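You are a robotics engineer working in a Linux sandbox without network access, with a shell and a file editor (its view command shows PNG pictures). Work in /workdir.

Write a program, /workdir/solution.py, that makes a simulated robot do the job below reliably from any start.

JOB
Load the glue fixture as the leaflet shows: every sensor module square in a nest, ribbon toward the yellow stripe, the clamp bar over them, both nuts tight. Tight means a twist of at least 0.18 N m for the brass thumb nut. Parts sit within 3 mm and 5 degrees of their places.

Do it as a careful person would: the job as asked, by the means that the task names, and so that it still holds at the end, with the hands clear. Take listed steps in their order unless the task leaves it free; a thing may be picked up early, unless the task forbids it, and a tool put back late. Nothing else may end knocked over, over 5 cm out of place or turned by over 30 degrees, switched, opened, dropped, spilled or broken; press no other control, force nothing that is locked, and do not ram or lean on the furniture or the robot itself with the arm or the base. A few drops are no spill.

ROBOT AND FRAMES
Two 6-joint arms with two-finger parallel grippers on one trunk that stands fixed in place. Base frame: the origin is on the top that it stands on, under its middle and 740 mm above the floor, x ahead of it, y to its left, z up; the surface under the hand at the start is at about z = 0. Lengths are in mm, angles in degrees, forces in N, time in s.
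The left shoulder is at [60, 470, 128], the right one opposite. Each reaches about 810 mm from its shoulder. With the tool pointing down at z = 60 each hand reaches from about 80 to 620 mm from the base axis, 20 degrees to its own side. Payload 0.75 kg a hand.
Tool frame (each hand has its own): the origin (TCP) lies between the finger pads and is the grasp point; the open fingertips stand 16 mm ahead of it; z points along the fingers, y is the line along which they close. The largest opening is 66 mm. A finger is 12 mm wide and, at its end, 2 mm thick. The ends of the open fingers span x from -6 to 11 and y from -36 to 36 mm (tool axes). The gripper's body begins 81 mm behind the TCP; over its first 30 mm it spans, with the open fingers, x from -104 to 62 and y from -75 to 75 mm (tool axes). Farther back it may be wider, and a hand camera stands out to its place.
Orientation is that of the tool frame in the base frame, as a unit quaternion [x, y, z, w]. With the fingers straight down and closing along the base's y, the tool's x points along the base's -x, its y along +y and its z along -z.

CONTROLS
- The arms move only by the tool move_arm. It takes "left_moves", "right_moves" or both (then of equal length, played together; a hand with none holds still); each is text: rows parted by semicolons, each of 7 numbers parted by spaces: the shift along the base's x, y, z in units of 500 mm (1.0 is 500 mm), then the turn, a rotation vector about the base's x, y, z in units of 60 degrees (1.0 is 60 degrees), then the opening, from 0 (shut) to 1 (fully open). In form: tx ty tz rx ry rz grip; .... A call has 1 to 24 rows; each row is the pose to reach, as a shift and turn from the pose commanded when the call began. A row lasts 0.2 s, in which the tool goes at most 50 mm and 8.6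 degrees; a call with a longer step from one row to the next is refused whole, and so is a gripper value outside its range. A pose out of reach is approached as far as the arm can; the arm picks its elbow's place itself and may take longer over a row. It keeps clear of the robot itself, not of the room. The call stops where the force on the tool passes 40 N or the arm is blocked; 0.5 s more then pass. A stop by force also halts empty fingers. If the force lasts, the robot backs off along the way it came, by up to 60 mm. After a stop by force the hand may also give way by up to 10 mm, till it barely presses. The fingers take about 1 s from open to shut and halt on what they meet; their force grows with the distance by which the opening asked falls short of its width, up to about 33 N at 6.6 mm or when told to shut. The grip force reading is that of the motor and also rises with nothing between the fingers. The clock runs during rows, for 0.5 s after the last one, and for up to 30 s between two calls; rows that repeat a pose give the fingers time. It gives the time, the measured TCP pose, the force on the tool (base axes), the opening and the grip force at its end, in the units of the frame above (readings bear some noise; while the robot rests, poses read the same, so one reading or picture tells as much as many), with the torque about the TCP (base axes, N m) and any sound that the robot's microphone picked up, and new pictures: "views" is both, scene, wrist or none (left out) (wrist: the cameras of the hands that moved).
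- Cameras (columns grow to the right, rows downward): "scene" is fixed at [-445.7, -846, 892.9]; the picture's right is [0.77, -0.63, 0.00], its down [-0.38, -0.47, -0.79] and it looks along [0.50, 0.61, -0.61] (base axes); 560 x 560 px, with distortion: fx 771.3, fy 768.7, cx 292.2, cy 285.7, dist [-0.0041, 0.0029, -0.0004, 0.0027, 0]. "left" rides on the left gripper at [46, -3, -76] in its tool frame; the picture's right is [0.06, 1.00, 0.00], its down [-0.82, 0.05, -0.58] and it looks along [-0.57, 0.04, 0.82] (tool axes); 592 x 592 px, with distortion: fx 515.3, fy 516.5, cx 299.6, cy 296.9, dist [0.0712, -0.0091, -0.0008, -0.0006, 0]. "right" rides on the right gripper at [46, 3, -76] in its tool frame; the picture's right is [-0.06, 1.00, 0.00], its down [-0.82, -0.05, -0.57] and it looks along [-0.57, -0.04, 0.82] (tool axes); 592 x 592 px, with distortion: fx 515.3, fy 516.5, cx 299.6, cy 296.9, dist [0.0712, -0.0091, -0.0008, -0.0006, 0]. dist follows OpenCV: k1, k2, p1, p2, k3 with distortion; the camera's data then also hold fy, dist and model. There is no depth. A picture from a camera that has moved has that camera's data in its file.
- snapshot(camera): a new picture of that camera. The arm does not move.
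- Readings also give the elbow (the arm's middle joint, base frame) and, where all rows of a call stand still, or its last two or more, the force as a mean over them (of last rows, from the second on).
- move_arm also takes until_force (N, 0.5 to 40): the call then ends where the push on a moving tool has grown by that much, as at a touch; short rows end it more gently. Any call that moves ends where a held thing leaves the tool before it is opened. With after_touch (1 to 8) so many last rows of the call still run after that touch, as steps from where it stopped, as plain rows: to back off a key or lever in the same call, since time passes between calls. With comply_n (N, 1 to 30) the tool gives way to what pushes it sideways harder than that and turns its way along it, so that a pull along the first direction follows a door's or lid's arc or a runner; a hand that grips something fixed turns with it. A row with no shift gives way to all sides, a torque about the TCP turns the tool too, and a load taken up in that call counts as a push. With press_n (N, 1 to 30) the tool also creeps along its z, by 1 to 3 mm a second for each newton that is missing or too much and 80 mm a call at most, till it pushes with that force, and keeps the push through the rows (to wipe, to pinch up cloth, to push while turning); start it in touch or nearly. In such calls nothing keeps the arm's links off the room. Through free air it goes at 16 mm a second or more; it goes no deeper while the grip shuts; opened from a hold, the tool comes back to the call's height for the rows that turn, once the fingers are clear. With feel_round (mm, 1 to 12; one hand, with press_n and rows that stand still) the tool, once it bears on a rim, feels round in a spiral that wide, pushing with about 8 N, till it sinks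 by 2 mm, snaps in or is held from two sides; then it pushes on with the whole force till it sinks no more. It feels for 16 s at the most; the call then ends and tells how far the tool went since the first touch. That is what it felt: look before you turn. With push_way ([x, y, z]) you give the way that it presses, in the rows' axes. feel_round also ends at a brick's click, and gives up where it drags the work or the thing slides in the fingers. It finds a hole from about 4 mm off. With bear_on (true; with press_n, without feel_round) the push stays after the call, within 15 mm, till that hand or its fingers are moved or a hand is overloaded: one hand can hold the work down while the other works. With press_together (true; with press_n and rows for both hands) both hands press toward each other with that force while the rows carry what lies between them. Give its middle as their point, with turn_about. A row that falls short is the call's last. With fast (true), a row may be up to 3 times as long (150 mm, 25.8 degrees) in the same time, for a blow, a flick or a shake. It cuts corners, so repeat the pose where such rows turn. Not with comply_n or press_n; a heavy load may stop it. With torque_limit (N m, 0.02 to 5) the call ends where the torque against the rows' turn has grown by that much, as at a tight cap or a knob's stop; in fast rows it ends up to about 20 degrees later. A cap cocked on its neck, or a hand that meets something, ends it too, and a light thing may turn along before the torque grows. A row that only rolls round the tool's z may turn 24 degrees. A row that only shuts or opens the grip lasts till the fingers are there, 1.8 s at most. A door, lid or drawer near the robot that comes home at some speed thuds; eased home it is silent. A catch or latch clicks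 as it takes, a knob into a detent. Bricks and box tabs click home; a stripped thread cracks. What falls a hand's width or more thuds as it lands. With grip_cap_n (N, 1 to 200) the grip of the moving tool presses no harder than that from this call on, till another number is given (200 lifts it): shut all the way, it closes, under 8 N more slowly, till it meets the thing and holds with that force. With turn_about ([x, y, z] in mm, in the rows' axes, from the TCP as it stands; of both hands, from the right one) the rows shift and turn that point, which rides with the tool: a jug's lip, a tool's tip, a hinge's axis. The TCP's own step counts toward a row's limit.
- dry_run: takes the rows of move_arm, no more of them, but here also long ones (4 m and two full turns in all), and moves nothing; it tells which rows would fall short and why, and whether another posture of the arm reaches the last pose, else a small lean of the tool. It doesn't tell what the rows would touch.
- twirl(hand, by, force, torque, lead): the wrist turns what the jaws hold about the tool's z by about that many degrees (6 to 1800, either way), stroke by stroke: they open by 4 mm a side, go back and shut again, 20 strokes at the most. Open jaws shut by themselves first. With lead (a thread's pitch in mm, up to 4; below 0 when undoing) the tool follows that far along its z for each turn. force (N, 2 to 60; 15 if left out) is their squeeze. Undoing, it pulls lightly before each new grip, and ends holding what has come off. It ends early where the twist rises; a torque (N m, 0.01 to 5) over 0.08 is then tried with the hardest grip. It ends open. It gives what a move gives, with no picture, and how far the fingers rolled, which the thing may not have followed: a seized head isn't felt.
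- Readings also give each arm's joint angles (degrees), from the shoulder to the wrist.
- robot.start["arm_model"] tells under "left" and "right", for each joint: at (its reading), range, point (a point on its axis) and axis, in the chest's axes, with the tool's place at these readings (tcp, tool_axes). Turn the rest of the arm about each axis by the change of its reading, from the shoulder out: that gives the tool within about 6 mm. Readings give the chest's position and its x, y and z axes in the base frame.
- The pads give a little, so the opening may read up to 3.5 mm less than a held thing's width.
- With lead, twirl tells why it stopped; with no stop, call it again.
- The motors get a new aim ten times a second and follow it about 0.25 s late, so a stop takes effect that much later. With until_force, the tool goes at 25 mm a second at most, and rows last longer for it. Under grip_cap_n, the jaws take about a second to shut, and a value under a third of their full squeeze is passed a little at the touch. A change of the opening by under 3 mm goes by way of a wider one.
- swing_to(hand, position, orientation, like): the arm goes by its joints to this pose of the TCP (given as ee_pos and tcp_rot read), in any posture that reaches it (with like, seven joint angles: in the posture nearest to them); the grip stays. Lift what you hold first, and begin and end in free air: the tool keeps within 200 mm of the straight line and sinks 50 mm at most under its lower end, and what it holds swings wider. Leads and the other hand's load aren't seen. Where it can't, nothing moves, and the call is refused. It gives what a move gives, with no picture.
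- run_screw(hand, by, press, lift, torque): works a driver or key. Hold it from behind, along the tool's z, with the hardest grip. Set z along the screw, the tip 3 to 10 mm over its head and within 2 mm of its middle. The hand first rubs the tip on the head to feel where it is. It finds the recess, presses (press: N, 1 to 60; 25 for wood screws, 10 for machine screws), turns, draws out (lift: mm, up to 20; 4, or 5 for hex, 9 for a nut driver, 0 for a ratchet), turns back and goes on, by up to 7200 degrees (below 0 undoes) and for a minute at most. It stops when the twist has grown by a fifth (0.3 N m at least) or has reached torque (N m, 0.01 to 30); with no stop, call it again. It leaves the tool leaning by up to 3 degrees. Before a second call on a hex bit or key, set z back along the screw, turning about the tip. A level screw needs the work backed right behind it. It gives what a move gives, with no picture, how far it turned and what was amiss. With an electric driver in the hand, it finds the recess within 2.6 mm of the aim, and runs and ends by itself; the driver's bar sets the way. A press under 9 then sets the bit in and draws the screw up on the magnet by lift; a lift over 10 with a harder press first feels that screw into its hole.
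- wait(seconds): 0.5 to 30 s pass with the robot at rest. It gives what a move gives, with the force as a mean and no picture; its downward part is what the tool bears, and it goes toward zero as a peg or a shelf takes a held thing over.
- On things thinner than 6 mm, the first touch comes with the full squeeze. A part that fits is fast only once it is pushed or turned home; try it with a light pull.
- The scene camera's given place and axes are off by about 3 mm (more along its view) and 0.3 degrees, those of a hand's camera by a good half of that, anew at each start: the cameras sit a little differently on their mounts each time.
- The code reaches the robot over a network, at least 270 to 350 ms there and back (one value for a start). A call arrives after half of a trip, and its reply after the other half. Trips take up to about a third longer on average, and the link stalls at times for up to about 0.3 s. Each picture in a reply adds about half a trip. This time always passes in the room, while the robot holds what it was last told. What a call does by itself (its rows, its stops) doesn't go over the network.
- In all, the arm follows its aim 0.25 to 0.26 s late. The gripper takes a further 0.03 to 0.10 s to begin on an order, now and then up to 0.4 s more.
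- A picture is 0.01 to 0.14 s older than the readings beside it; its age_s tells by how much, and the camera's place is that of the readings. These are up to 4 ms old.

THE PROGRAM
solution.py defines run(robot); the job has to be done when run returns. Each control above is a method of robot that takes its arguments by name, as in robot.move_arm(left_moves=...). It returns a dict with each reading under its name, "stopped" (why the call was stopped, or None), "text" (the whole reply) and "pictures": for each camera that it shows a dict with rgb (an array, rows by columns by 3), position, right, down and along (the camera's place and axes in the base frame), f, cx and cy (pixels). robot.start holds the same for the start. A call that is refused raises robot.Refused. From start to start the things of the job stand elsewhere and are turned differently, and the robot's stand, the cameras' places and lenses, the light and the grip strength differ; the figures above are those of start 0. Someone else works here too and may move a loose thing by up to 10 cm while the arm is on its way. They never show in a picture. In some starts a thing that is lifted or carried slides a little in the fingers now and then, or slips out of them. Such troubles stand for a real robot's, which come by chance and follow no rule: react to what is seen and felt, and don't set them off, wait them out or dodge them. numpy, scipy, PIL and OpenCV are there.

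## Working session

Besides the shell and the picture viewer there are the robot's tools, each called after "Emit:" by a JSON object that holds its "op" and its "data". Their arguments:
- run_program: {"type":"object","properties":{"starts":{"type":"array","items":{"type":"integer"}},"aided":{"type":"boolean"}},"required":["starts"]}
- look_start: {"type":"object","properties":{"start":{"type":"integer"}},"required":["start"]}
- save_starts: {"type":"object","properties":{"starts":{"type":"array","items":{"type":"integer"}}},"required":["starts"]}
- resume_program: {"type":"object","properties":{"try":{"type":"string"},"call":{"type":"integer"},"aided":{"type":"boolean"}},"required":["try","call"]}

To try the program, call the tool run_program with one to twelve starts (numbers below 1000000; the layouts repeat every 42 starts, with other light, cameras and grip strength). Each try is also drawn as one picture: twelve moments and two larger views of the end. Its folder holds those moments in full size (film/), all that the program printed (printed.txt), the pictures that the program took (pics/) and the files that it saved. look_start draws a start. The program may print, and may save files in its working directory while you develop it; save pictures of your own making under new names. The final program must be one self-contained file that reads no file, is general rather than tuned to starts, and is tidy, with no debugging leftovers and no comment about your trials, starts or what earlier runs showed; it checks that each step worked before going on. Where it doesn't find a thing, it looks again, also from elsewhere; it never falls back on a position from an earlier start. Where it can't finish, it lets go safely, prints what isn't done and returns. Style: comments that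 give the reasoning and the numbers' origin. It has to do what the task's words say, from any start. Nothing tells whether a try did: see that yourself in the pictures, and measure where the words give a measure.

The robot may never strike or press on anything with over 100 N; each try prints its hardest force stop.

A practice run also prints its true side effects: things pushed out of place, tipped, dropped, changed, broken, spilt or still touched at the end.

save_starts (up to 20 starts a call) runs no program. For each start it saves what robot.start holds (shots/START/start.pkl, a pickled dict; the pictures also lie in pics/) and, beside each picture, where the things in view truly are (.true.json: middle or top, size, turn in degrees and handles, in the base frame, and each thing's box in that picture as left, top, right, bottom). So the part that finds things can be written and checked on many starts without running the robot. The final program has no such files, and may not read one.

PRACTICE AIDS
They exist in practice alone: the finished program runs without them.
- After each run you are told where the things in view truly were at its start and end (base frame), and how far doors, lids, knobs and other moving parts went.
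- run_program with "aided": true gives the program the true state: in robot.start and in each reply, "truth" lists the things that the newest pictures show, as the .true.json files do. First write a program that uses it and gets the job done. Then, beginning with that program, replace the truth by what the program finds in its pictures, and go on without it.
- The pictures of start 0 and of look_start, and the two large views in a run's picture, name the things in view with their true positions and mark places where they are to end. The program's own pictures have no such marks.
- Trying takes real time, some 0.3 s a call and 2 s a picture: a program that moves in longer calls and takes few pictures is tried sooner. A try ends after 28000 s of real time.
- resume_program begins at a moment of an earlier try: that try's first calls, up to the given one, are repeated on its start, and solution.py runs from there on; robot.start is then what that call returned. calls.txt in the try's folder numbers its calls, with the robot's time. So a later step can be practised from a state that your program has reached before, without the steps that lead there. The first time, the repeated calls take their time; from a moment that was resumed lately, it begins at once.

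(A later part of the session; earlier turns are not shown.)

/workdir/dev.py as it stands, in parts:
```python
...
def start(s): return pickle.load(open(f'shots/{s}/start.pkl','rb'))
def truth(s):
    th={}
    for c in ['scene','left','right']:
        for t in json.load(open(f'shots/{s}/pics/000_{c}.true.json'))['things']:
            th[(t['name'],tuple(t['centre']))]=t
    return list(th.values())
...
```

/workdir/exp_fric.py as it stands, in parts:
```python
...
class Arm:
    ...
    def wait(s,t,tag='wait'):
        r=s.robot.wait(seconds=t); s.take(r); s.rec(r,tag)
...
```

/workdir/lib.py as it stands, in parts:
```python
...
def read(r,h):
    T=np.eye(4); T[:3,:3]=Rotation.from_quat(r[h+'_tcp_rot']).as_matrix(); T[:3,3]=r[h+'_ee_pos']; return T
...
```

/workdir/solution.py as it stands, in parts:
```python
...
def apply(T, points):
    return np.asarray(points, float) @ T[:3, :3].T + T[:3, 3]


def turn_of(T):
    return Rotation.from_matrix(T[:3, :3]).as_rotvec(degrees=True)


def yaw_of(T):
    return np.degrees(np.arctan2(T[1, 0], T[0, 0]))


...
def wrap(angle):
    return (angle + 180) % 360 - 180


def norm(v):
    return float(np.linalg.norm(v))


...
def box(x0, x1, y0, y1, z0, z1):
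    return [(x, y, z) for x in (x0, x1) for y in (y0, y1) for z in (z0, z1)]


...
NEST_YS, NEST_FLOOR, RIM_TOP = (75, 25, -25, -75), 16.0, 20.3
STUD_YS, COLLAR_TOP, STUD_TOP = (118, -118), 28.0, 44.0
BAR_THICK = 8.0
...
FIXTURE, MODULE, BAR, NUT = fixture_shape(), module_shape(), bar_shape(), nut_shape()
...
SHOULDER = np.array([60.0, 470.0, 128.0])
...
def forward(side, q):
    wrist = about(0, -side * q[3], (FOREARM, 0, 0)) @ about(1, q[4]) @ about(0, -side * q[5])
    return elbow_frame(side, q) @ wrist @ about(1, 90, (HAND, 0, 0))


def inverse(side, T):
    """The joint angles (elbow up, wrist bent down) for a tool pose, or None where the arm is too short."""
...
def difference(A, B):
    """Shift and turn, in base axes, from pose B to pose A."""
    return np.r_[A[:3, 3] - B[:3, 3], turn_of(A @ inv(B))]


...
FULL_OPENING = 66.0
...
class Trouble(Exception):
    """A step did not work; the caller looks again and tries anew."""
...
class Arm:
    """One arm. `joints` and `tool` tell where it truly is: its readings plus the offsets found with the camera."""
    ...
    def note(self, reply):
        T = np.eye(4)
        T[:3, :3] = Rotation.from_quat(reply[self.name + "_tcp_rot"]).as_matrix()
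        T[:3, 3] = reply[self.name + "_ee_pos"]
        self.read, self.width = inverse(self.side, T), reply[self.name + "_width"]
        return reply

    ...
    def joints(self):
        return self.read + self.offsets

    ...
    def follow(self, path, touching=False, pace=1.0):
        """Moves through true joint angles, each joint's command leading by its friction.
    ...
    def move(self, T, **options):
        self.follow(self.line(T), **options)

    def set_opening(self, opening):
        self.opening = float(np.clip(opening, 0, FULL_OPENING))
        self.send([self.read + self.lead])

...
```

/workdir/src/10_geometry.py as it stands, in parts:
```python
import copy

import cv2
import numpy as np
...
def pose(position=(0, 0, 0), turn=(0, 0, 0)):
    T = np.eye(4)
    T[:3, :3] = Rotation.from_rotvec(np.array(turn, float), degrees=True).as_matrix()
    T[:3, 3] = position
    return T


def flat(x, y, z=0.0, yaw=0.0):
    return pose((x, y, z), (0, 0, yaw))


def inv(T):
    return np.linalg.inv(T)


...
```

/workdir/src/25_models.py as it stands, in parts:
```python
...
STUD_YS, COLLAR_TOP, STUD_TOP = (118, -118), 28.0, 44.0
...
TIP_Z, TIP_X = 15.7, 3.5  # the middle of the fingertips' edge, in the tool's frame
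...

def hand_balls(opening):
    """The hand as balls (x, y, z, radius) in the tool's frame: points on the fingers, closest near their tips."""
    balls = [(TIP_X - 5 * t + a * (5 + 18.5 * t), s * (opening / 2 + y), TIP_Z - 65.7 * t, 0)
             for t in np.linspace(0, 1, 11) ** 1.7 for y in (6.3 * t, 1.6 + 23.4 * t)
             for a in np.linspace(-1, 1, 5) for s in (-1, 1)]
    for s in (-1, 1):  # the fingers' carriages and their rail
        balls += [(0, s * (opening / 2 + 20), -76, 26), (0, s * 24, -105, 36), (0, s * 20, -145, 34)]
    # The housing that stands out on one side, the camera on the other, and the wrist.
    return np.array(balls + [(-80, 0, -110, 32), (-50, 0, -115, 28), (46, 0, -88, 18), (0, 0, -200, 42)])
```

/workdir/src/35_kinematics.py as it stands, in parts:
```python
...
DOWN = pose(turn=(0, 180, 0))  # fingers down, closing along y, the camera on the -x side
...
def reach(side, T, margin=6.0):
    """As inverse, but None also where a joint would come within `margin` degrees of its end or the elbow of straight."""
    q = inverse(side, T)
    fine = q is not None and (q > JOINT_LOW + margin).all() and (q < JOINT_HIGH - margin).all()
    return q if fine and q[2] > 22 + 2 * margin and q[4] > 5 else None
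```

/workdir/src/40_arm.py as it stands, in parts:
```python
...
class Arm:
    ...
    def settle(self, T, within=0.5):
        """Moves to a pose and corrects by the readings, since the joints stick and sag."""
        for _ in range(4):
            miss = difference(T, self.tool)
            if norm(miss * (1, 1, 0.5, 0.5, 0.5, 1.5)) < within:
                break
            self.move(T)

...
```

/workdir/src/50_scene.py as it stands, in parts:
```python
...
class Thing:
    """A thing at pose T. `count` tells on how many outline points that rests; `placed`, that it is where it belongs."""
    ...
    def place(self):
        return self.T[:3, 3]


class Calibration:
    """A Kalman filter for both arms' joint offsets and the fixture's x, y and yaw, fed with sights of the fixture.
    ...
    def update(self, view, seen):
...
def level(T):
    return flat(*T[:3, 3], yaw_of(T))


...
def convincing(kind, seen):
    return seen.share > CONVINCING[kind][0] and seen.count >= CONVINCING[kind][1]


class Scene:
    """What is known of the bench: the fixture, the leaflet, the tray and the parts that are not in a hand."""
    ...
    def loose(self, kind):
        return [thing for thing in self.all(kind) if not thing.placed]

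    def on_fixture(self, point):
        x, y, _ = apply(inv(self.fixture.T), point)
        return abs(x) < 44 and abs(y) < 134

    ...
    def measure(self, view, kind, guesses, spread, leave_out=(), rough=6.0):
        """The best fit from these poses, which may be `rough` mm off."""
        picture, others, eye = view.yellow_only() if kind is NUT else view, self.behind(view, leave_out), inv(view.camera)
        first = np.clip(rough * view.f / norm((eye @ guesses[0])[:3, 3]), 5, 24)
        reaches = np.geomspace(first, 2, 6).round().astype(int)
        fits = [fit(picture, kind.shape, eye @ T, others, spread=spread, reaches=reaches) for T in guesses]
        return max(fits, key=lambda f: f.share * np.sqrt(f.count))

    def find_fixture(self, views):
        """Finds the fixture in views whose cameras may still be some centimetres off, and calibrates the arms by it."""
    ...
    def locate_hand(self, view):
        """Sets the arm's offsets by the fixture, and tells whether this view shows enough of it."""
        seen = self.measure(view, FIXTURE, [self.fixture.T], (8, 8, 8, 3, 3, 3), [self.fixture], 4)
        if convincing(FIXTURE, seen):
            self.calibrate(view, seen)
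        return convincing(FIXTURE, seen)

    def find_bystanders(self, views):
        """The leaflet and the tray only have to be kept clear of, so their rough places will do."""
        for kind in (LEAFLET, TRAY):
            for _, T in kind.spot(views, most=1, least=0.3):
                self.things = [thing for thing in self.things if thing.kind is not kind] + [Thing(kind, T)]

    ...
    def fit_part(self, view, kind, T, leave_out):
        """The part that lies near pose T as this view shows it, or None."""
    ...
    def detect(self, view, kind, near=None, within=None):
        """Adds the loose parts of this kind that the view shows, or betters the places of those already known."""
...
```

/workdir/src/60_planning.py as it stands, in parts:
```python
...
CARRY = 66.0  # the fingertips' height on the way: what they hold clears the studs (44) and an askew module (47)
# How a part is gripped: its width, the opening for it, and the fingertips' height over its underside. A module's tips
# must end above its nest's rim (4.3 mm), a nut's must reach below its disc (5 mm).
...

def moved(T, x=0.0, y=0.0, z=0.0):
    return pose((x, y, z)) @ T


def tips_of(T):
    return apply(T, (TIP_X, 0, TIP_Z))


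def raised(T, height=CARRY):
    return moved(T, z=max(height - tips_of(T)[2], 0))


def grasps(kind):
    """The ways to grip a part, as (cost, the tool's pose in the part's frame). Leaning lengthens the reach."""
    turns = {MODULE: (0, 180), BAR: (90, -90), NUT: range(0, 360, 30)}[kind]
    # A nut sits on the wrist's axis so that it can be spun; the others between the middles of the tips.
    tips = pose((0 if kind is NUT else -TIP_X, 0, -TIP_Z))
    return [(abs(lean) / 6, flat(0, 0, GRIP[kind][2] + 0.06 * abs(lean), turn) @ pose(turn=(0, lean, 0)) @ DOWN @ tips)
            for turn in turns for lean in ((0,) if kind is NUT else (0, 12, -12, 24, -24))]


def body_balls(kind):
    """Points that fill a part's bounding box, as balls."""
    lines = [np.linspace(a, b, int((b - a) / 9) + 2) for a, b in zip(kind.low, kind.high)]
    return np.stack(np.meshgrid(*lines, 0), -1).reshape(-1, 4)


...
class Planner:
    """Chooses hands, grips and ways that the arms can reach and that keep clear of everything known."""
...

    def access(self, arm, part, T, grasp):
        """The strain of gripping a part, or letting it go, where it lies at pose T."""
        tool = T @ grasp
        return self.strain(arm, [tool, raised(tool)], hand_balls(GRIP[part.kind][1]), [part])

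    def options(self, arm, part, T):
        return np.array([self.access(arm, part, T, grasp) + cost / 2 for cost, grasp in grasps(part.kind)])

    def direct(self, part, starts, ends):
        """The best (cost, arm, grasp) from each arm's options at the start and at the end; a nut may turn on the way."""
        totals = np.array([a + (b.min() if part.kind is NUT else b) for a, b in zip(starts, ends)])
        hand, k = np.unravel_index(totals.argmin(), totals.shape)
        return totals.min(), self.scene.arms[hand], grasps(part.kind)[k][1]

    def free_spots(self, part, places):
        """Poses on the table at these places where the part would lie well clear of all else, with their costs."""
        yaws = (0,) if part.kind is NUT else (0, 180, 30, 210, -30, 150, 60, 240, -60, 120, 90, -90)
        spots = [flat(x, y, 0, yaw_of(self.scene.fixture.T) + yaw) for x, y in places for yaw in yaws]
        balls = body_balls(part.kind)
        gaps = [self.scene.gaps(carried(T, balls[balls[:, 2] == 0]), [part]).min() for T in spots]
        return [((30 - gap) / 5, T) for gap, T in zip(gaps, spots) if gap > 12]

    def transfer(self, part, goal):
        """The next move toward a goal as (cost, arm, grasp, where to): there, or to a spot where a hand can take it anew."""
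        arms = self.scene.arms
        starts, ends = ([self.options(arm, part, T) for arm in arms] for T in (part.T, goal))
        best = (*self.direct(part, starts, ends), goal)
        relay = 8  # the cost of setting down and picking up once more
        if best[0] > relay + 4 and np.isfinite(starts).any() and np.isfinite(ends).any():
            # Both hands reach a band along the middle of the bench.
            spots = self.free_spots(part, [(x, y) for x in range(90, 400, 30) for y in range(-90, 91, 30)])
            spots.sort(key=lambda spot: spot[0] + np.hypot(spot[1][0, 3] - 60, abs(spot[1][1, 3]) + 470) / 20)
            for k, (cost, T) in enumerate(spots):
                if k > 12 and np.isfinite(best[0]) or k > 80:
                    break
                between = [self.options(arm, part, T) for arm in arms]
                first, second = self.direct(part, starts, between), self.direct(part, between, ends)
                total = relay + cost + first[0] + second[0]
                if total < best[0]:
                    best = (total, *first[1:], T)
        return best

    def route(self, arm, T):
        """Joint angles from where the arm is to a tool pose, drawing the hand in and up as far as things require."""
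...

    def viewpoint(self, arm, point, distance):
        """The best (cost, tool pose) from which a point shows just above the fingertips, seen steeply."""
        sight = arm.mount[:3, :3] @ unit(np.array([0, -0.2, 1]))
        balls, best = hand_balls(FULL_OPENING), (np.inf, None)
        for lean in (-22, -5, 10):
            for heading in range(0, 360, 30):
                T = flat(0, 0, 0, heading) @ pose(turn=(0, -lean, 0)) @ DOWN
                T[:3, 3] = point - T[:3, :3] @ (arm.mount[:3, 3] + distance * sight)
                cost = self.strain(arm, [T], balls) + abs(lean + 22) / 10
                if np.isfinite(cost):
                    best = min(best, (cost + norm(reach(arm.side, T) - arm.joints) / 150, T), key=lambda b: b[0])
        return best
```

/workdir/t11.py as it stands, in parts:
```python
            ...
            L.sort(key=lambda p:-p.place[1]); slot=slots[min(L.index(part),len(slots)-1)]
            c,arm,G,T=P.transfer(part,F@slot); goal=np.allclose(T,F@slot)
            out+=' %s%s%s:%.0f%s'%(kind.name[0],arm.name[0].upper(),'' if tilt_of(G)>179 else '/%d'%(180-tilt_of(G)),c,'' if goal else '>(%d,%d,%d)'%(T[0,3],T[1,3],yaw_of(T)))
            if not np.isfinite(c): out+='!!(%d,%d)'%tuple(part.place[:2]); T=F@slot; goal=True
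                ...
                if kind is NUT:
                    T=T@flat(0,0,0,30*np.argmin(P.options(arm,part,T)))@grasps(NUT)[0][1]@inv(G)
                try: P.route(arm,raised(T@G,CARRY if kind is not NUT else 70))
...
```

```bash
cd /workdir && python - <<'E'
def sub(path,a,b):
    s=open(path).read(); assert s.count(a)==1,(path,a,s.count(a)); open(path,'w').write(s.replace(a,b))
p='src/60_planning.py'
s=open(p).read()
a=s.index('# How a part is gripped'); b=s.index('def moved')
s=s[:a]+'\n\n'+s[b:]
a=s.index('def grasps('); b=s.index('def body_balls')
s=s[:a]+'''class Grasp:
    """A way to grip a part across `width`: T is the tool's pose in the part's frame. Leaning lengthens the reach.

    The tips are `height` over the part's underside: a module's must end above its nest's rim (4.3 mm), and a nut's
    must reach below its disc (5 mm). A nut sits on the wrist's axis, to be spun; the others between the tips' middles.
    """

    def __init__(self, kind, turn, lean, width, height, cost=0):
        self.lean, self.width, self.cost = lean, width, cost + abs(lean) / 6
        tips = pose((0 if kind is NUT else -TIP_X, 0, -TIP_Z))
        self.T = flat(0, 0, height + 0.06 * abs(lean), turn) @ pose(turn=(0, lean, 0)) @ DOWN @ tips


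LEANS = (0, 12, -12, 24, -24)
GRASPS = {
    MODULE: [Grasp(MODULE, turn, lean, width, 6.2, cost) for lean in LEANS
             for turn, width, cost in ((0, 20.3, 0), (180, 20.3, 0), (90, 32.5, 2), (-90, 32.5, 2))],
    BAR: [Grasp(BAR, turn, lean, 45.8, 2.5) for lean in LEANS for turn in (90, -90)],
    NUT: [Grasp(NUT, turn, lean, 25.5, 2.8) for lean in LEANS[:3] for turn in range(0, 360, 30)],
}


'''+s[b:]
a=s.index('    def access('); b=s.index('    def free_spots')
s=s[:a]+'''    def access(self, arm, part, T, grasp):
        """The (strain, opening) for gripping a part, or letting it go, where it lies at pose T."""
        if part.kind is NUT and grasp.lean and T[2, 3] > COLLAR_TOP:
            return np.inf, 0  # a leaning hand cannot spin it
        tool = T @ grasp.T
        best = (np.inf, 0)
        for room, cost in ((18, 0), (8, 3)):
            if best[0] > cost + 2:
                strain = self.strain(arm, [tool, raised(tool)], hand_balls(grasp.width + room), [part])
                best = min(best, (strain + cost + grasp.cost / 2, grasp.width + room))
        return best

    def options(self, part, T):
        """The strain of each arm with each grasp."""
        return np.array([[self.access(arm, part, T, grasp)[0] for grasp in GRASPS[part.kind]] for arm in self.scene.arms])

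    def direct(self, part, starts, ends):
        """The best (cost, arm, grasp) from the options at the start and at the end."""
        grasps = GRASPS[part.kind]
        if part.kind is NUT:  # it is round, so the hand may arrive turned any way
            leans = np.array([grasp.lean for grasp in grasps])
            ends = np.transpose([ends[:, leans == lean].min(1) for lean in leans])
        hand, k = np.unravel_index((starts + ends).argmin(), starts.shape)
        return (starts + ends)[hand, k], self.scene.arms[hand], grasps[k]

'''+s[b:]
s=s.replace('''        arms = self.scene.arms
        starts, ends = ([self.options(arm, part, T) for arm in arms] for T in (part.T, goal))
''','''        starts, ends = self.options(part, part.T), self.options(part, goal)
''').replace("between = [self.options(arm, part, T) for arm in arms]","between = self.options(part, T)")
open(p,'w').write(s)
sub('src/25_models.py','def hand_balls(','@functools.lru_cache(64)\ndef hand_balls(')
sub('src/10_geometry.py','import copy\n','import copy\nimport functools\n')
s=open('t11.py').read()
s=s.replace("c,arm,G,T=P.transfer(part,F@slot);","c,arm,g,T=P.transfer(part,F@slot); G=g.T;").replace("arm.name[0].upper(),","arm.name[0].upper()+('=' if g.width==32.5 else ''),")
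s=s.replace("T=T@flat(0,0,0,30*np.argmin(P.options(arm,part,T)))@grasps(NUT)[0][1]@inv(G)","T=T@min((h for h in GRASPS[NUT] if h.lean==g.lean),key=lambda h:P.access(arm,part,T,h)).T@inv(G)")
open('t11.py','w').write(s)
E
(python t11.py 4 10 12 17 23 24 26 > a.txt & python t11.py 30 31 33 34 37 39 41 > b.txt; wait; cat a.txt b.txt); python -c "
from dev import *
for s in (10,30,31,33,34,37): print(s,[(t['centre'],t['yaw']) for t in truth(s) if 'tray' in t['name']])"
```

```text
4 [260. -50.]  sR:3 sL:1 sR/23:6 sL:3 cR:1 tR:2 tR:10>(120,0,0) tL:2 13s
10 [260. -50.]  sR:3 sL:1 sL=:6 sL=/12:8 cR:1 tR:2 tR:10>(120,0,0) tL:2 16s
12 [260. 150.]  sL:3 sL:1 sL:2 sL:2 cR/23:9 tL:6 tR:4 4s
17 [260.  50.]  sR:3 sL:2 sL:2 sL:2 cR/12:4 tR/12:13>(120,0,0) tL:2 tR:2 15s
23 [ 260. -100.]  sR:3 sR/12:4 sR/12:4 sL:2 cR:1 tR:3 tR/12:16>(120,0,0) tR:2 13s
24 [160. -50.]  sR:3 sL:3 sL:7 sL:5 cR:1 tR:4 tR:2 4s
26 [260. -50.]  sR:3 sR=/12:8 sL:1 sL:3 cR:1 tR:2 tR:10>(120,0,0) tL:2 11s
30 [260. -50.]  sR:3 sR/12:4 sL=:6 sR:2 cR:1 tL:5 3s
31 [210.   0.]  sL:3 sR:2 sL:2 sL:9 cR:1 tR:2 tR:10>(120,-30,0) tL:2 16s
33 [ 210. -100.]  sR:3 sR:2 sL:5 sL=:4 cR:1 tR:2 tR:2 6s
34 [260. -50.]  sR:3 sL=/12:7 sL:2 sL=:9 cR:1 tL:3 tR:7 4s
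37 [260. -50.]  sR:3 sR=:5 sL:1 sL:3 cR:1 tR:2 tR:10>(120,-30,0) tL:2 14s
39 [260. -50.]  sR:3 sL=/12:9 sL:2 sL:2 cR:1 tR:2 tR:10>(120,0,0) tL:2 15s
41 [260.  50.]  sR:3 sL:2 sL:1 sL:2 cR/12:4 tL:7 tR:3 5s
10 [([185.0, 262.0, 4.0], -70.0)]
30 [([379.0, 268.0, 4.0], -77.0)]
31 [([263.0, 322.0, 4.0], -67.0)]
33 [([277.0, 193.0, 4.0], -104.0)]
34 [([287.0, 283.0, 4.0], -94.0)]
37 [([145.0, 144.0, 4.0], -122.0)]
```

```bash
cd /workdir && python - <<'E'
def sub(path,a,b):
    s=open(path).read(); assert s.count(a)==1,(path,a,s.count(a)); open(path,'w').write(s.replace(a,b))
p='src/60_planning.py'
sub(p,'''    def viewpoint(self, arm, point, distance):
        """The best (cost, tool pose) from which a point shows just above the fingertips, seen steeply."""
''','''    def viewpoint(self, arm, point, distance, roll):
        """The best (cost, tool pose) that shows a point steeply and clear of the fingers, the wrist near this roll."""
''')
sub(p,"cost + norm(reach(arm.side, T) - arm.joints) / 150, T)","cost + abs(reach(arm.side, T)[5] - roll) / 25, T)")
E
cat > src/70_handling.py <<'E'


# ---------------------------------------------------------------- handling parts


def around_shoulder(arm, bearing, radius, height, roll, lean):
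    """Joint angles for a tool pose in the arm's own polar terms; a bearing of 90 points to the other arm."""
    T = flat(SHOULDER[0], SHOULDER[1] * arm.side, 0, -arm.side * bearing) @ pose((radius, 0, height), (0, -lean, 0))
    return inverse(arm.side, T @ DOWN @ flat(0, 0, 0, -arm.side * roll))


def misfit(kind, T, goal):
    """How far a part at pose T is off its goal: sideways at its worst end, and in height at its highest end."""
    away = inv(goal) @ T
    ends = np.array({MODULE: box(-17, 17, -11, 11, 0, 0), BAR: [(0, y, 0) for y in STUD_YS], NUT: [(0, 0, 0)]}[kind])
    shifts = apply(away, ends) - ends
    return np.hypot(*shifts[:, :2].T).max(), shifts[:, 2].max()


class Worker:
    """The skills: going, looking, picking up and putting down. One arm works while the other is parked."""

    def __init__(self, robot):
        self.robot = robot
        self.arms = [Arm(robot, name) for name in ("left", "right")]
        self.scene = Scene(self.arms)
        self.planner = Planner(self.scene)

    def rise(self, arm, height=CARRY):
        if tips_of(arm.tool)[2] < height - 8:
            arm.move(raised(arm.tool, height), pace=0.5)

    def park(self, arm):
        q = around_shoulder(arm, 0, 280, 300, -60, 10)
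        if np.abs(q - arm.joints).max() > 12:
            self.rise(arm)
            arm.follow(self.planner.route(arm, forward(arm.side, q)))

    def travel(self, arm, T):
        self.park(self.arms[1 - self.arms.index(arm)])
        self.rise(arm)
        arm.follow(self.planner.route(arm, T))

    def look(self, arm):
        """Takes a picture, and measures by it how the load sits in the fingers and where the hand is."""
        view = arm.look()
        if arm.load:
            self.measure_load(view)
        view.located = self.scene.locate_hand(view)
        return view

    def measure_load(self, view):
        load, arm = view.arm.load, view.arm
        if arm.width < 12:
            raise Trouble(f"the {load.kind.name} has left the fingers")
        # The pads fix the part across them; it may slide along them and swing about the line between them.
        axes = np.abs(load.T[:3, :3].T)
        spread = np.r_[axes @ (5, 0.7, 3), axes @ (1.5, 8, 0.01 if load.kind is NUT else 1.5)]
        for rough in (1.5, 5):
            seen = self.scene.measure(view, load.kind, [arm.tool @ load.T], spread, [load], rough)
            if convincing(load.kind, seen):
                load.T = arm.mount @ seen.T
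                return
        raise Trouble(f"the {load.kind.name} does not sit in the fingers as it should")

    def sight(self, arm, part):
        """Measures a part anew from close by. If it is no longer as planned for, it is sought and the plan dropped."""
        view = self.look(arm)
        seen = self.scene.fit_part(view, part.kind, part.T, [part])
        if seen is None:
            self.scene.things.remove(part)
            self.scene.detect(view, part.kind)
            raise Trouble(f"the {part.kind.name} is not where it was")
        away = inv(part.T) @ seen.T
        part.T, part.count = seen.T if self.scene.on_fixture(seen.place) else level(seen.T), seen.count
        if norm(away[:2, 3]) > 25 or abs(yaw_of(away)) > 15:
            raise Trouble(f"the {part.kind.name} lies otherwise than it seemed")

    def pick(self, arm, part, grasp):
        def over():
            """The grip's pose, but with the tips just over the part's top."""
            return raised(part.T @ grasp.T, part.place[2] + part.kind.high[2] + 4)

        arm.opening = FULL_OPENING
        self.travel(arm, raised(part.T @ grasp.T, CARRY + part.place[2]))
        self.sight(arm, part)
        strain, arm.opening = self.planner.access(arm, part, part.T, grasp)
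        if not np.isfinite(strain):
            raise Trouble(f"there is no room to grip the {part.kind.name} that way")
        arm.move(over(), pace=0.6)
        self.sight(arm, part)
        arm.settle(over(), 1.0)
        arm.move(moved(part.T @ grasp.T, z=4), pace=0.4)
        arm.settle(part.T @ grasp.T, 0.7)
        arm.set_opening(0)
        # The pads give, so the opening reads up to 3.5 mm less than the width.
        if not grasp.width - 4 < arm.width < grasp.width + 1.5:
            raise Trouble(f"the fingers did not shut on the {part.kind.name} as they should")
        self.scene.things.remove(part)
        held = inv(arm.tool) @ part.T
        held[1, 3] = 0  # the fingers have centred it
        arm.load = Thing(part.kind, held)
        arm.move(moved(arm.tool, z=12), pace=0.3)
        self.look(arm)

    def let_go(self, arm):
        """Opens by a few mm a side and draws the hand up. Returns the part as it is believed to lie."""
        part = Thing(arm.load.kind, arm.tool @ arm.load.T)
        arm.follow([arm.joints])  # takes the push away, so that the hand does not jump
        arm.load = None
        arm.set_opening(arm.width + 12)
        self.scene.things.append(part)
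        arm.move(raised(arm.tool, part.place[2] + part.kind.high[2] + 6), pace=0.4)
        return part

    def set_down(self, arm, T):
        """Puts the load on the table at pose T."""
        self.travel(arm, raised(T @ inv(arm.load.T)))
        self.look(arm)
        arm.move(moved(T @ inv(arm.load.T), z=10), pace=0.6)
        self.look(arm)
        tool = T @ inv(arm.load.T)
        arm.settle(moved(tool, z=6), 1.0)
        for depth in range(0, 15, 3):  # the table has it when the hand stops following
            arm.move(moved(tool, z=-depth), touching=True)
            if arm.tool[2, 3] - tool[2, 3] + depth > 2.5:
                break
        part = self.let_go(arm)
        part.T = level(part.T)
        self.sight(arm, part)

    def off_slot(self, arm, slot):
        """Looks, and tells how far the load is off a pose in the fixture's frame: sideways and in height."""
        if not self.look(arm).located:
            raise Trouble("the fixture does not show as it should")
        return misfit(arm.load.kind, arm.tool @ arm.load.T, self.scene.fixture.T @ slot)

    def tool_for(self, arm, slot, height=0.0):
        return self.scene.fixture.T @ moved(slot, z=height) @ inv(arm.load.T)

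    def align(self, arm, slot, height, within):
        """Holds the load this high over its slot, correcting by the camera till it is `within` so many mm of it."""
        for _ in range(6):
            arm.settle(self.tool_for(arm, slot, height), within / 2)
            sideways, above = self.off_slot(arm, slot)
            if sideways < within and abs(above - height) < 2:
                return

    def insert(self, arm, slot, entry, within):
        """Lowers the load into a slot that begins to guide it at the height `entry`."""
        self.travel(arm, raised(self.tool_for(arm, slot, entry + 20)))
        self.off_slot(arm, slot)
        arm.move(self.tool_for(arm, slot, entry + 8), pace=0.5)
        for _ in range(4):
            self.align(arm, slot, entry + 3, within)
            for height in np.linspace(entry - 4, -2, int(entry / 8) + 1) if entry > 6 else (-2,):
                arm.move(self.tool_for(arm, slot, height), touching=True, pace=0.2)
                above = self.off_slot(arm, slot)[1]
                if above > max(height + 2.5, 1.5):
                    break
            else:
                return
        raise Trouble(f"the {arm.load.kind.name} does not go in")
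E
cat > src/80_job.py <<'E'


# ---------------------------------------------------------------- the job
# Where the parts belong, in the fixture's frame, in the leaflet's order.
SLOTS = {MODULE: [flat(0, y, NEST_FLOOR) for y in NEST_YS], BAR: [flat(0, 0, COLLAR_TOP)],
         NUT: [flat(0, y, COLLAR_TOP + BAR_THICK) for y in STUD_YS]}
# Bearings and radii from which a hand looks straight down on its half of the bench, high over the leaflet.
SWEEPS = [((80, 300), (45, 330), (10, 300), (-25, 250)), ((100, 230), (62, 380), (60, 210), (27, 380), (10, 210), (-45, 230))]


class Job(Worker):
    def sweep(self, places):
        views = []
        for arm in self.arms:
            arm.opening = FULL_OPENING
            for bearing, radius in places:
                arm.follow([around_shoulder(arm, bearing, radius, 400, -165, 36)])
                views.append(arm.look())
            self.park(arm)
        return views

    def survey(self):
        scene = self.scene
        for arm in self.arms:
            arm.follow([around_shoulder(arm, arm.joints[0], 360, 310, -arm.joints[5], 0)])
        views = self.sweep(SWEEPS[0])
        scene.find_fixture(views)
        scene.find_bystanders(views)
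        # Two sights with the wrist turned either way tell its offsets from those of the arm.
        for arm in self.arms:
            for roll in (-150, 0):
                self.travel(arm, self.planner.viewpoint(arm, scene.fixture.place, 330, roll)[1])
                views.append(arm.look())
                scene.find_fixture(views[-1:])
        scene.find_bystanders(views)
        for kind in SLOTS:
            for view in views:
                scene.detect(view, kind)

    def open_slots(self, kind):
        F = self.scene.fixture.T
        return [slot for slot in SLOTS[kind] if not any(thing.placed for thing in self.scene.at(kind, F @ slot))]

    def choose(self, kind):
        """The next part and its slot. Parts keep their order from left to right, which makes the shortest ways."""
        slots, F = self.open_slots(kind), self.scene.fixture.T
        parts = sorted(self.scene.loose(kind), key=lambda part: -part.count)[:len(slots)]
        parts.sort(key=lambda part: -part.place[1])
        slots.sort(key=lambda slot: -(F @ slot)[1, 3])
        # A part that lies askew on the fixture is in the way of the others.
        return max(zip(parts, slots), key=lambda pair: (self.scene.on_fixture(pair[0].place), -abs(pair[0].place[1])))

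    def advance(self, kind):
        part, slot = self.choose(kind)
        goal = self.scene.fixture.T @ slot
        cost, arm, grasp, target = self.planner.transfer(part, goal)
        if not np.isfinite(cost):
            raise Trouble(f"no hand can bring the {kind.name}")
        self.pick(arm, part, grasp)
        turn = np.eye(4)
        if kind is NUT:
            alike = [other for other in GRASPS[NUT] if other.lean == grasp.lean]
            turn = min(alike, key=lambda other: self.planner.access(arm, part, target, other)).T @ inv(grasp.T)
        if target is not goal:
            self.set_down(arm, target @ turn)
        elif kind is NUT:
            self.screw_on(arm, slot @ turn)
        else:
            self.insert(arm, slot, *{MODULE: (RIM_TOP - NEST_FLOOR, 1.0), BAR: (STUD_TOP - COLLAR_TOP, 0.6)}[kind])
            self.verify(arm, self.let_go(arm), slot)

    def verify(self, arm, part, slot):
        view = self.look(arm)
        goal = self.scene.fixture.T @ slot
        seen = self.scene.measure(view, part.kind, [goal], (5, 5, 5, 8, 8, 8), [part], 2)
        sideways, above = misfit(part.kind, view.camera @ seen.T, goal)
        part.T = view.camera @ seen.T
        part.placed = view.located and convincing(part.kind, seen) and sideways < 2.5 and above < 2
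        if not part.placed:
            raise Trouble(f"the {part.kind.name} is not seated")

    def screw_on(self, arm, slot):
        entry = STUD_TOP - slot[2, 3]
        self.travel(arm, raised(self.tool_for(arm, slot, entry + 20)))
        self.off_slot(arm, slot)
        arm.move(self.tool_for(arm, slot, entry + 8), pace=0.5)
        self.align(arm, slot, entry + 3, 0.6)
        arm.move(self.tool_for(arm, slot, entry - 4), touching=True, pace=0.2)
        self.off_slot(arm, slot)
        for _ in range(4):
            reply = arm.note(self.robot.twirl(hand=arm.name, by=1080, force=15, torque=0.25, lead=1.0))
            print(reply["text"])
            arm.look()
        arm.lead, arm.push = np.zeros((2, 6))
        part = self.let_go(arm)
        part.placed = True

    def recover(self):
        for arm in self.arms:
            if arm.load and arm.width > 12:
                raise RuntimeError("still holding")
            arm.load = None
            if arm.opening == 0:
                arm.set_opening(arm.width + 12)
            self.rise(arm)

    def complete(self, kind):
        for _ in range(3 * len(SLOTS[kind]) + 3):
            if not self.open_slots(kind):
                return
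            try:
                self.advance(kind)
            except Trouble as trouble:
                print("Trying anew:", trouble)
                self.recover()
E
cat > devwrap.py <<'E'


# ======== development only
import pickle, time, traceback
np.set_printoptions(precision=1, suppress=True, linewidth=200)
DEV = dict(truth=[], n=0, t=0, views=[], F=None, log=open('dev.txt', 'w'))
def say(*a): print('[%d %.0fs]' % (DEV['n'], DEV['t']), *a, file=DEV['log'], flush=True)
def six(T): return np.r_[T[:3, 3], turn_of(T)]
class Spy:
    def __init__(s, robot): s.robot, s.start = robot, robot.start
    def __getattr__(s, name):
        f = getattr(s.robot, name)
        def call(**k):
            DEV['n'] += 1
            r = f(**k)
            DEV['t'] = r.get('time_s', DEV['t'])
            if r.get('pictures'): DEV['truth'] = r.get('truth', []); DEV['pic'] = r['pictures']
            if r.get('stopped') or name == 'twirl': say(name, 'stopped:', r.get('stopped'), '|', r['text'][:700])
            return r
        return call
def true_near(kind, p):
    names = {MODULE: ('sensor module', 13.5, 0), BAR: ('clamp bar', 4, 90), NUT: ('brass thumb nut', 7.5, 0)}
    n, h, dy = names[kind]
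    c = [(norm(np.array(t['centre']) - p), t) for t in DEV['truth'] if t['name'] == n]
    if not c or DEV['F'] is None: return ''
    t = min(c, key=lambda x: x[0])[1]
    return 'true %s yaw %d tilt %d' % (np.array(t['centre']) - (*DEV['F'], h), wrap(t['yaw'] + dy), t['tilt'])
def wrap_method(cls, name, after=None, before=None):
    f = getattr(cls, name)
    def g(s, *a, **k):
        if before: before(s, *a, **k)
        r = f(s, *a, **k)
        if after: after(s, r, *a, **k)
        return r
    setattr(cls, name, g)
def _measure(s, r, view, kind, guesses, spread, leave_out=(), rough=6.0):
    if not DEV.get('loud'): return
    T = view.camera @ r.T
    if kind is FIXTURE:
        if r.count > 30: say('      fixture %.2f/%d' % (r.share, r.count), six(inv(guesses[0]) @ T))
    else: say('      %s %.2f/%d moved' % (kind.name, r.share, r.count), six(inv(guesses[0]) @ T), 'at', six(inv(s.fixture.T) @ T), true_near(kind, T[:3, 3]))
wrap_method(Scene, 'measure', _measure)
def _look(s, r):
    job = DEV['job']
    DEV['views'].append(dict(n=DEV['n'], hand=s.name, pic={k: v for k, v in DEV['pic'][s.name].items()}, mount=s.mount, given=s.given_mount, width=s.width,
        offsets=s.offsets, load=s.load and (s.load.kind.name, s.load.T), things=[(t.kind.name, t.T, t.placed) for t in job.scene.things], truth=DEV['truth']))
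wrap_method(Arm, 'look', _look)
wrap_method(Arm, 'settle', lambda s, r, T, within=0.5: say('    settled', difference(T, s.tool)))
wrap_method(Arm, 'move', lambda s, r, T, **k: k.get('touching') and say('    pushed', difference(T, s.tool)))
wrap_method(Arm, 'set_opening', lambda s, r, o: say('    opening', round(o), '->', s.width))
wrap_method(Worker, 'off_slot', lambda s, r, arm, slot: say('    off_slot', np.array(r), 'rel', six(inv(s.scene.fixture.T @ slot) @ arm.tool @ arm.load.T), 'tips', apply(inv(arm.load.T), (TIP_X, 0, TIP_Z))))
wrap_method(Worker, 'pick', None, lambda s, arm, part, g: say('PICK', arm.name, part.kind.name, six(part.T), 'lean', g.lean, 'width', g.width))
wrap_method(Worker, 'set_down', None, lambda s, arm, T: say('SET DOWN', six(T)))
wrap_method(Worker, 'insert', None, lambda s, arm, slot, *a: say('INSERT', six(slot), 'q', arm.joints))
wrap_method(Job, 'screw_on', None, lambda s, arm, slot, *a: say('SCREW', six(slot)))
wrap_method(Job, 'recover', None, lambda s: say('RECOVER', traceback.format_exc().splitlines()[-1]))
def _survey(s, r):
    DEV['loud'] = True
    for t in s.scene.things[1:]: say('  ', t.kind.name, six(t.T), t.count)
    say('offsets', s.arms[0].offsets, s.arms[1].offsets)
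wrap_method(Job, 'survey', _survey)
def state_of(job):
    return dict(n=DEV['n'], F=DEV['F'], things=[(t.kind.name, t.T, t.count, t.placed) for t in job.scene.things], cov=job.scene.calibration.covariance,
                arms=[dict({k: getattr(a, k) for k in ('offsets', 'lead', 'push', 'opening', 'bench', 'mount', 'given_mount')}, load=a.load and (a.load.kind.name, a.load.T)) for a in job.arms])
def checkpoint(job, *a): DEV.setdefault('states', {})[DEV['n']] = state_of(job)
wrap_method(Job, 'advance', None, checkpoint)
wrap_method(Job, 'screw_on', None, checkpoint)
RESUME = None
def restore(robot):
    K = {k.name: k for k in (FIXTURE, MODULE, BAR, NUT, TRAY, LEAFLET, STAND)}
    st = RESUME; DEV['n'] = st['n']; DEV['F'] = st['F']; DEV['loud'] = True
    robot.start = dict(robot.wait(seconds=0.5)); robot.start['pictures'] = {h: robot.snapshot(camera=h)['pictures'][h] for h in ('left', 'right')}
    job = DEV['job'] = Job(robot); S = job.scene; S.things = []
    for n, T, c, p in st['things']:
        S.things.append(Thing(K[n], T, c)); S.things[-1].placed = p
    S.fixture = S.all(FIXTURE)[0]; S.calibration = Calibration(job.arms, S.fixture); S.calibration.covariance = st['cov']
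    for a, d in zip(job.arms, st['arms']):
        a.__dict__.update(d); a.load = d['load'] and Thing(K[d['load'][0]], d['load'][1])
    return job
def dev_main(robot):
    job = DEV['job'] = Job(robot)
    job.survey()
    for kind in SLOTS: job.complete(kind)
    for arm in job.arms: job.park(arm)
def run(robot):
    m = [t['centre'] for t in robot.start.get('truth', []) if t['name'] == 'sensor module' and t['centre'][2] > 25]
    if m: DEV['F'] = round((m[0][0] - 10) / 50) * 50 + 10, round((m[0][1] + 30) / 50) * 50
    try: dev_main(Spy(robot))
    except Exception: say(traceback.format_exc()); print(traceback.format_exc()[-600:])
    for v in DEV['views']: v['pic']['rgb'] = cv2.imencode('.png', np.asarray(v['pic']['rgb']))[1]
    pickle.dump(dict(views=DEV['views'], states=DEV.get('states')), open('log.pkl', 'wb'))
E
cat > mk.sh <<'E'
#!/bin/bash
cd /workdir; cat src/[1-8]*.py devwrap.py "$@" > solution.py; python -c "import ast;ast.parse(open('solution.py').read())"; python -m pyflakes solution.py 2>/dev/null | head
E
chmod +x mk.sh; ./mk.sh
```

```text
(no output)
```

Emit:
{"op": "run_program", "data": {"starts": [0,5,13], "aided": true}}

```text
start 0: the program ran to its end; ended at 536 s after 318 calls; force stops 0; side effects: gf nut is still touched; picture: runs/010_start0/film.png
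truly, at the start (base frame, mm): sensor module middle [411.0, 350.0, 14.0], turned 154.0 degrees; sensor module middle [387.0, 274.0, 14.0], turned 154.0 degrees; sensor module middle [372.0, 141.0, 14.0], turned 147.0 degrees; sensor module middle [262.0, 24.0, 33.0], turned -81.0 degrees; clamp bar middle [139.0, -277.0, 4.0], turned -52.0 degrees; brass thumb nut middle [399.0, -199.0, 8.0], turned -47.0 degrees; brass thumb nut middle [369.0, -101.0, 8.0], turned 11.0 degrees; blue carrier tray middle [260.0, 335.0, 4.0], turned -90.0 degrees; leaflet middle [580.0, 61.0, 133.0], turned -88.0 degrees
truly, at the end (base frame, mm): sensor module middle [260.0, 125.0, 30.0], turned 0.0 degrees; sensor module middle [260.0, 75.0, 30.0], turned 0.0 degrees; sensor module middle [260.0, 24.0, 30.0], turned 0.0 degrees; sensor module middle [261.0, -25.0, 30.0], turned 0.0 degrees; clamp bar middle [260.0, 51.0, 32.0], turned -90.0 degrees; brass thumb nut middle [368.0, -101.0, 17.0], turned 11.0 degrees; leaflet middle [580.0, 61.0, 133.0], turned -88.0 degrees; blue carrier tray middle [260.0, 335.0, 4.0], turned -90.0 degrees
Trying anew: the thumb nut does not sit in the fingers as it should
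 it should

During handling of the above exception, another exception occurred:

Traceback (most recent call last):
  File "solution.py", line 1445, in run
    try: dev_main(Spy(robot))
         ~~~~~~~~^^^^^^^^^^^^
  File "solution.py", line 1440, in dev_main
    for kind in SLOTS: job.complete(kind)
                       ~~~~~~~~~~~~^^^^^^
  File "solution.py", line 1357, in complete
    self.recover()
    ~~~~~~~~~~~~^^
  File "solution.py", line 1389, in g
    r = f(s, *a, **k)
  File "solution.py", line 1343, in recover
    raise RuntimeError("still holding")
RuntimeError: still holding

start 5: the program ran to its end; ended at 399 s after 217 calls; force stops 0; side effects: none; picture: runs/010_start5/film.png
truly, at the start (base frame, mm): sensor module middle [337.0, 260.0, 14.0], turned 176.0 degrees; sensor module middle [156.0, -149.0, 14.0], turned 160.0 degrees; sensor module middle [124.0, -22.0, 14.0], turned 104.0 degrees; sensor module middle [262.0, -176.0, 33.0], turned -81.0 degrees; clamp bar middle [385.0, -313.0, 4.0], turned 90.0 degrees; brass thumb nut middle [101.0, -301.0, 8.0], turned 160.0 degrees; brass thumb nut middle [109.0, -207.0, 8.0], turned 72.0 degrees; leaflet middle [539.0, -131.0, 133.0], turned -90.0 degrees; blue carrier tray middle [260.0, 135.0, 4.0], turned -90.0 degrees
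truly, at the end (base frame, mm): sensor module middle [260.0, -75.0, 30.0], turned 1.0 degrees; sensor module middle [260.0, -174.0, 30.0], turned 0.0 degrees; sensor module middle [260.0, -125.0, 30.0], turned 0.0 degrees; sensor module middle [260.0, -225.0, 30.0], turned 0.0 degrees; clamp bar middle [385.0, -313.0, 4.0], turned 90.0 degrees; brass thumb nut middle [101.0, -301.0, 8.0], turned 160.0 degrees; brass thumb nut middle [109.0, -207.0, 8.0], turned 72.0 degrees; leaflet middle [539.0, -131.0, 133.0], turned -90.0 degrees
Trying anew: the clamp bar is not where it was
^^
  File "solution.py", line 1440, in dev_main
    for kind in SLOTS: job.complete(kind)
                       ~~~~~~~~~~~~^^^^^^
  File "solution.py", line 1354, in complete
    self.advance(kind)
    ~~~~~~~~~~~~^^^^^^
  File "solution.py", line 1389, in g
    r = f(s, *a, **k)
  File "solution.py", line 1296, in advance
    part, slot = self.choose(kind)
                 ~~~~~~~~~~~^^^^^^
  File "solution.py", line 1293, in choose
    return max(zip(parts, slots), key=lambda pair: (self.scene.on_fixture(pair[0].place), -abs(pair[0].place[1])))
ValueError: max() iterable argument is empty

start 13: the program ran to its end; ended at 363 s after 186 calls; force stops 0; side effects: gf bar is still touched; picture: runs/010_start13/film.png
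truly, at the start (base frame, mm): sensor module middle [59.0, 278.0, 14.0], turned 41.0 degrees; sensor module middle [349.0, 424.0, 14.0], turned 138.0 degrees; sensor module middle [320.0, 133.0, 14.0], turned 3.0 degrees; sensor module middle [212.0, 74.0, 33.0], turned -81.0 degrees; clamp bar middle [341.0, -221.0, 4.0], turned -74.0 degrees; brass thumb nut middle [59.0, -129.0, 8.0], turned 162.0 degrees; brass thumb nut middle [348.0, 7.0, 8.0], turned -55.0 degrees; leaflet middle [520.0, 113.0, 133.0], turned -93.0 degrees; blue carrier tray middle [210.0, 385.0, 4.0], turned -90.0 degrees
truly, at the end (base frame, mm): sensor module middle [210.0, 125.0, 30.0], turned 0.0 degrees; sensor module middle [210.0, 175.0, 30.0], turned 0.0 degrees; sensor module middle [209.0, 75.0, 30.0], turned 0.0 degrees; sensor module middle [209.0, 26.0, 30.0], turned 0.0 degrees; clamp bar middle [341.0, -221.0, 15.0], turned -74.0 degrees; brass thumb nut middle [59.0, -129.0, 8.0], turned 162.0 degrees; brass thumb nut middle [348.0, 7.0, 8.0], turned -55.0 degrees; blue carrier tray middle [210.0, 385.0, 4.0], turned -90.0 degrees; leaflet middle [520.0, 113.0, 133.0], turned -93.0 degrees
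Trying anew: the clamp bar is not where it was
Trying anew: the clamp bar does not sit in the fingers as it should
 it should

During handling of the above exception, another exception occurred:

Traceback (most recent call last):
  File "solution.py", line 1445, in run
    try: dev_main(Spy(robot))
         ~~~~~~~~^^^^^^^^^^^^
  File "solution.py", line 1440, in dev_main
    for kind in SLOTS: job.complete(kind)
                       ~~~~~~~~~~~~^^^^^^
  File "solution.py", line 1357, in complete
    self.recover()
    ~~~~~~~~~~~~^^
  File "solution.py", line 1389, in g
    r = f(s, *a, **k)
  File "solution.py", line 1343, in recover
    raise RuntimeError("still holding")
RuntimeError: still holding
```

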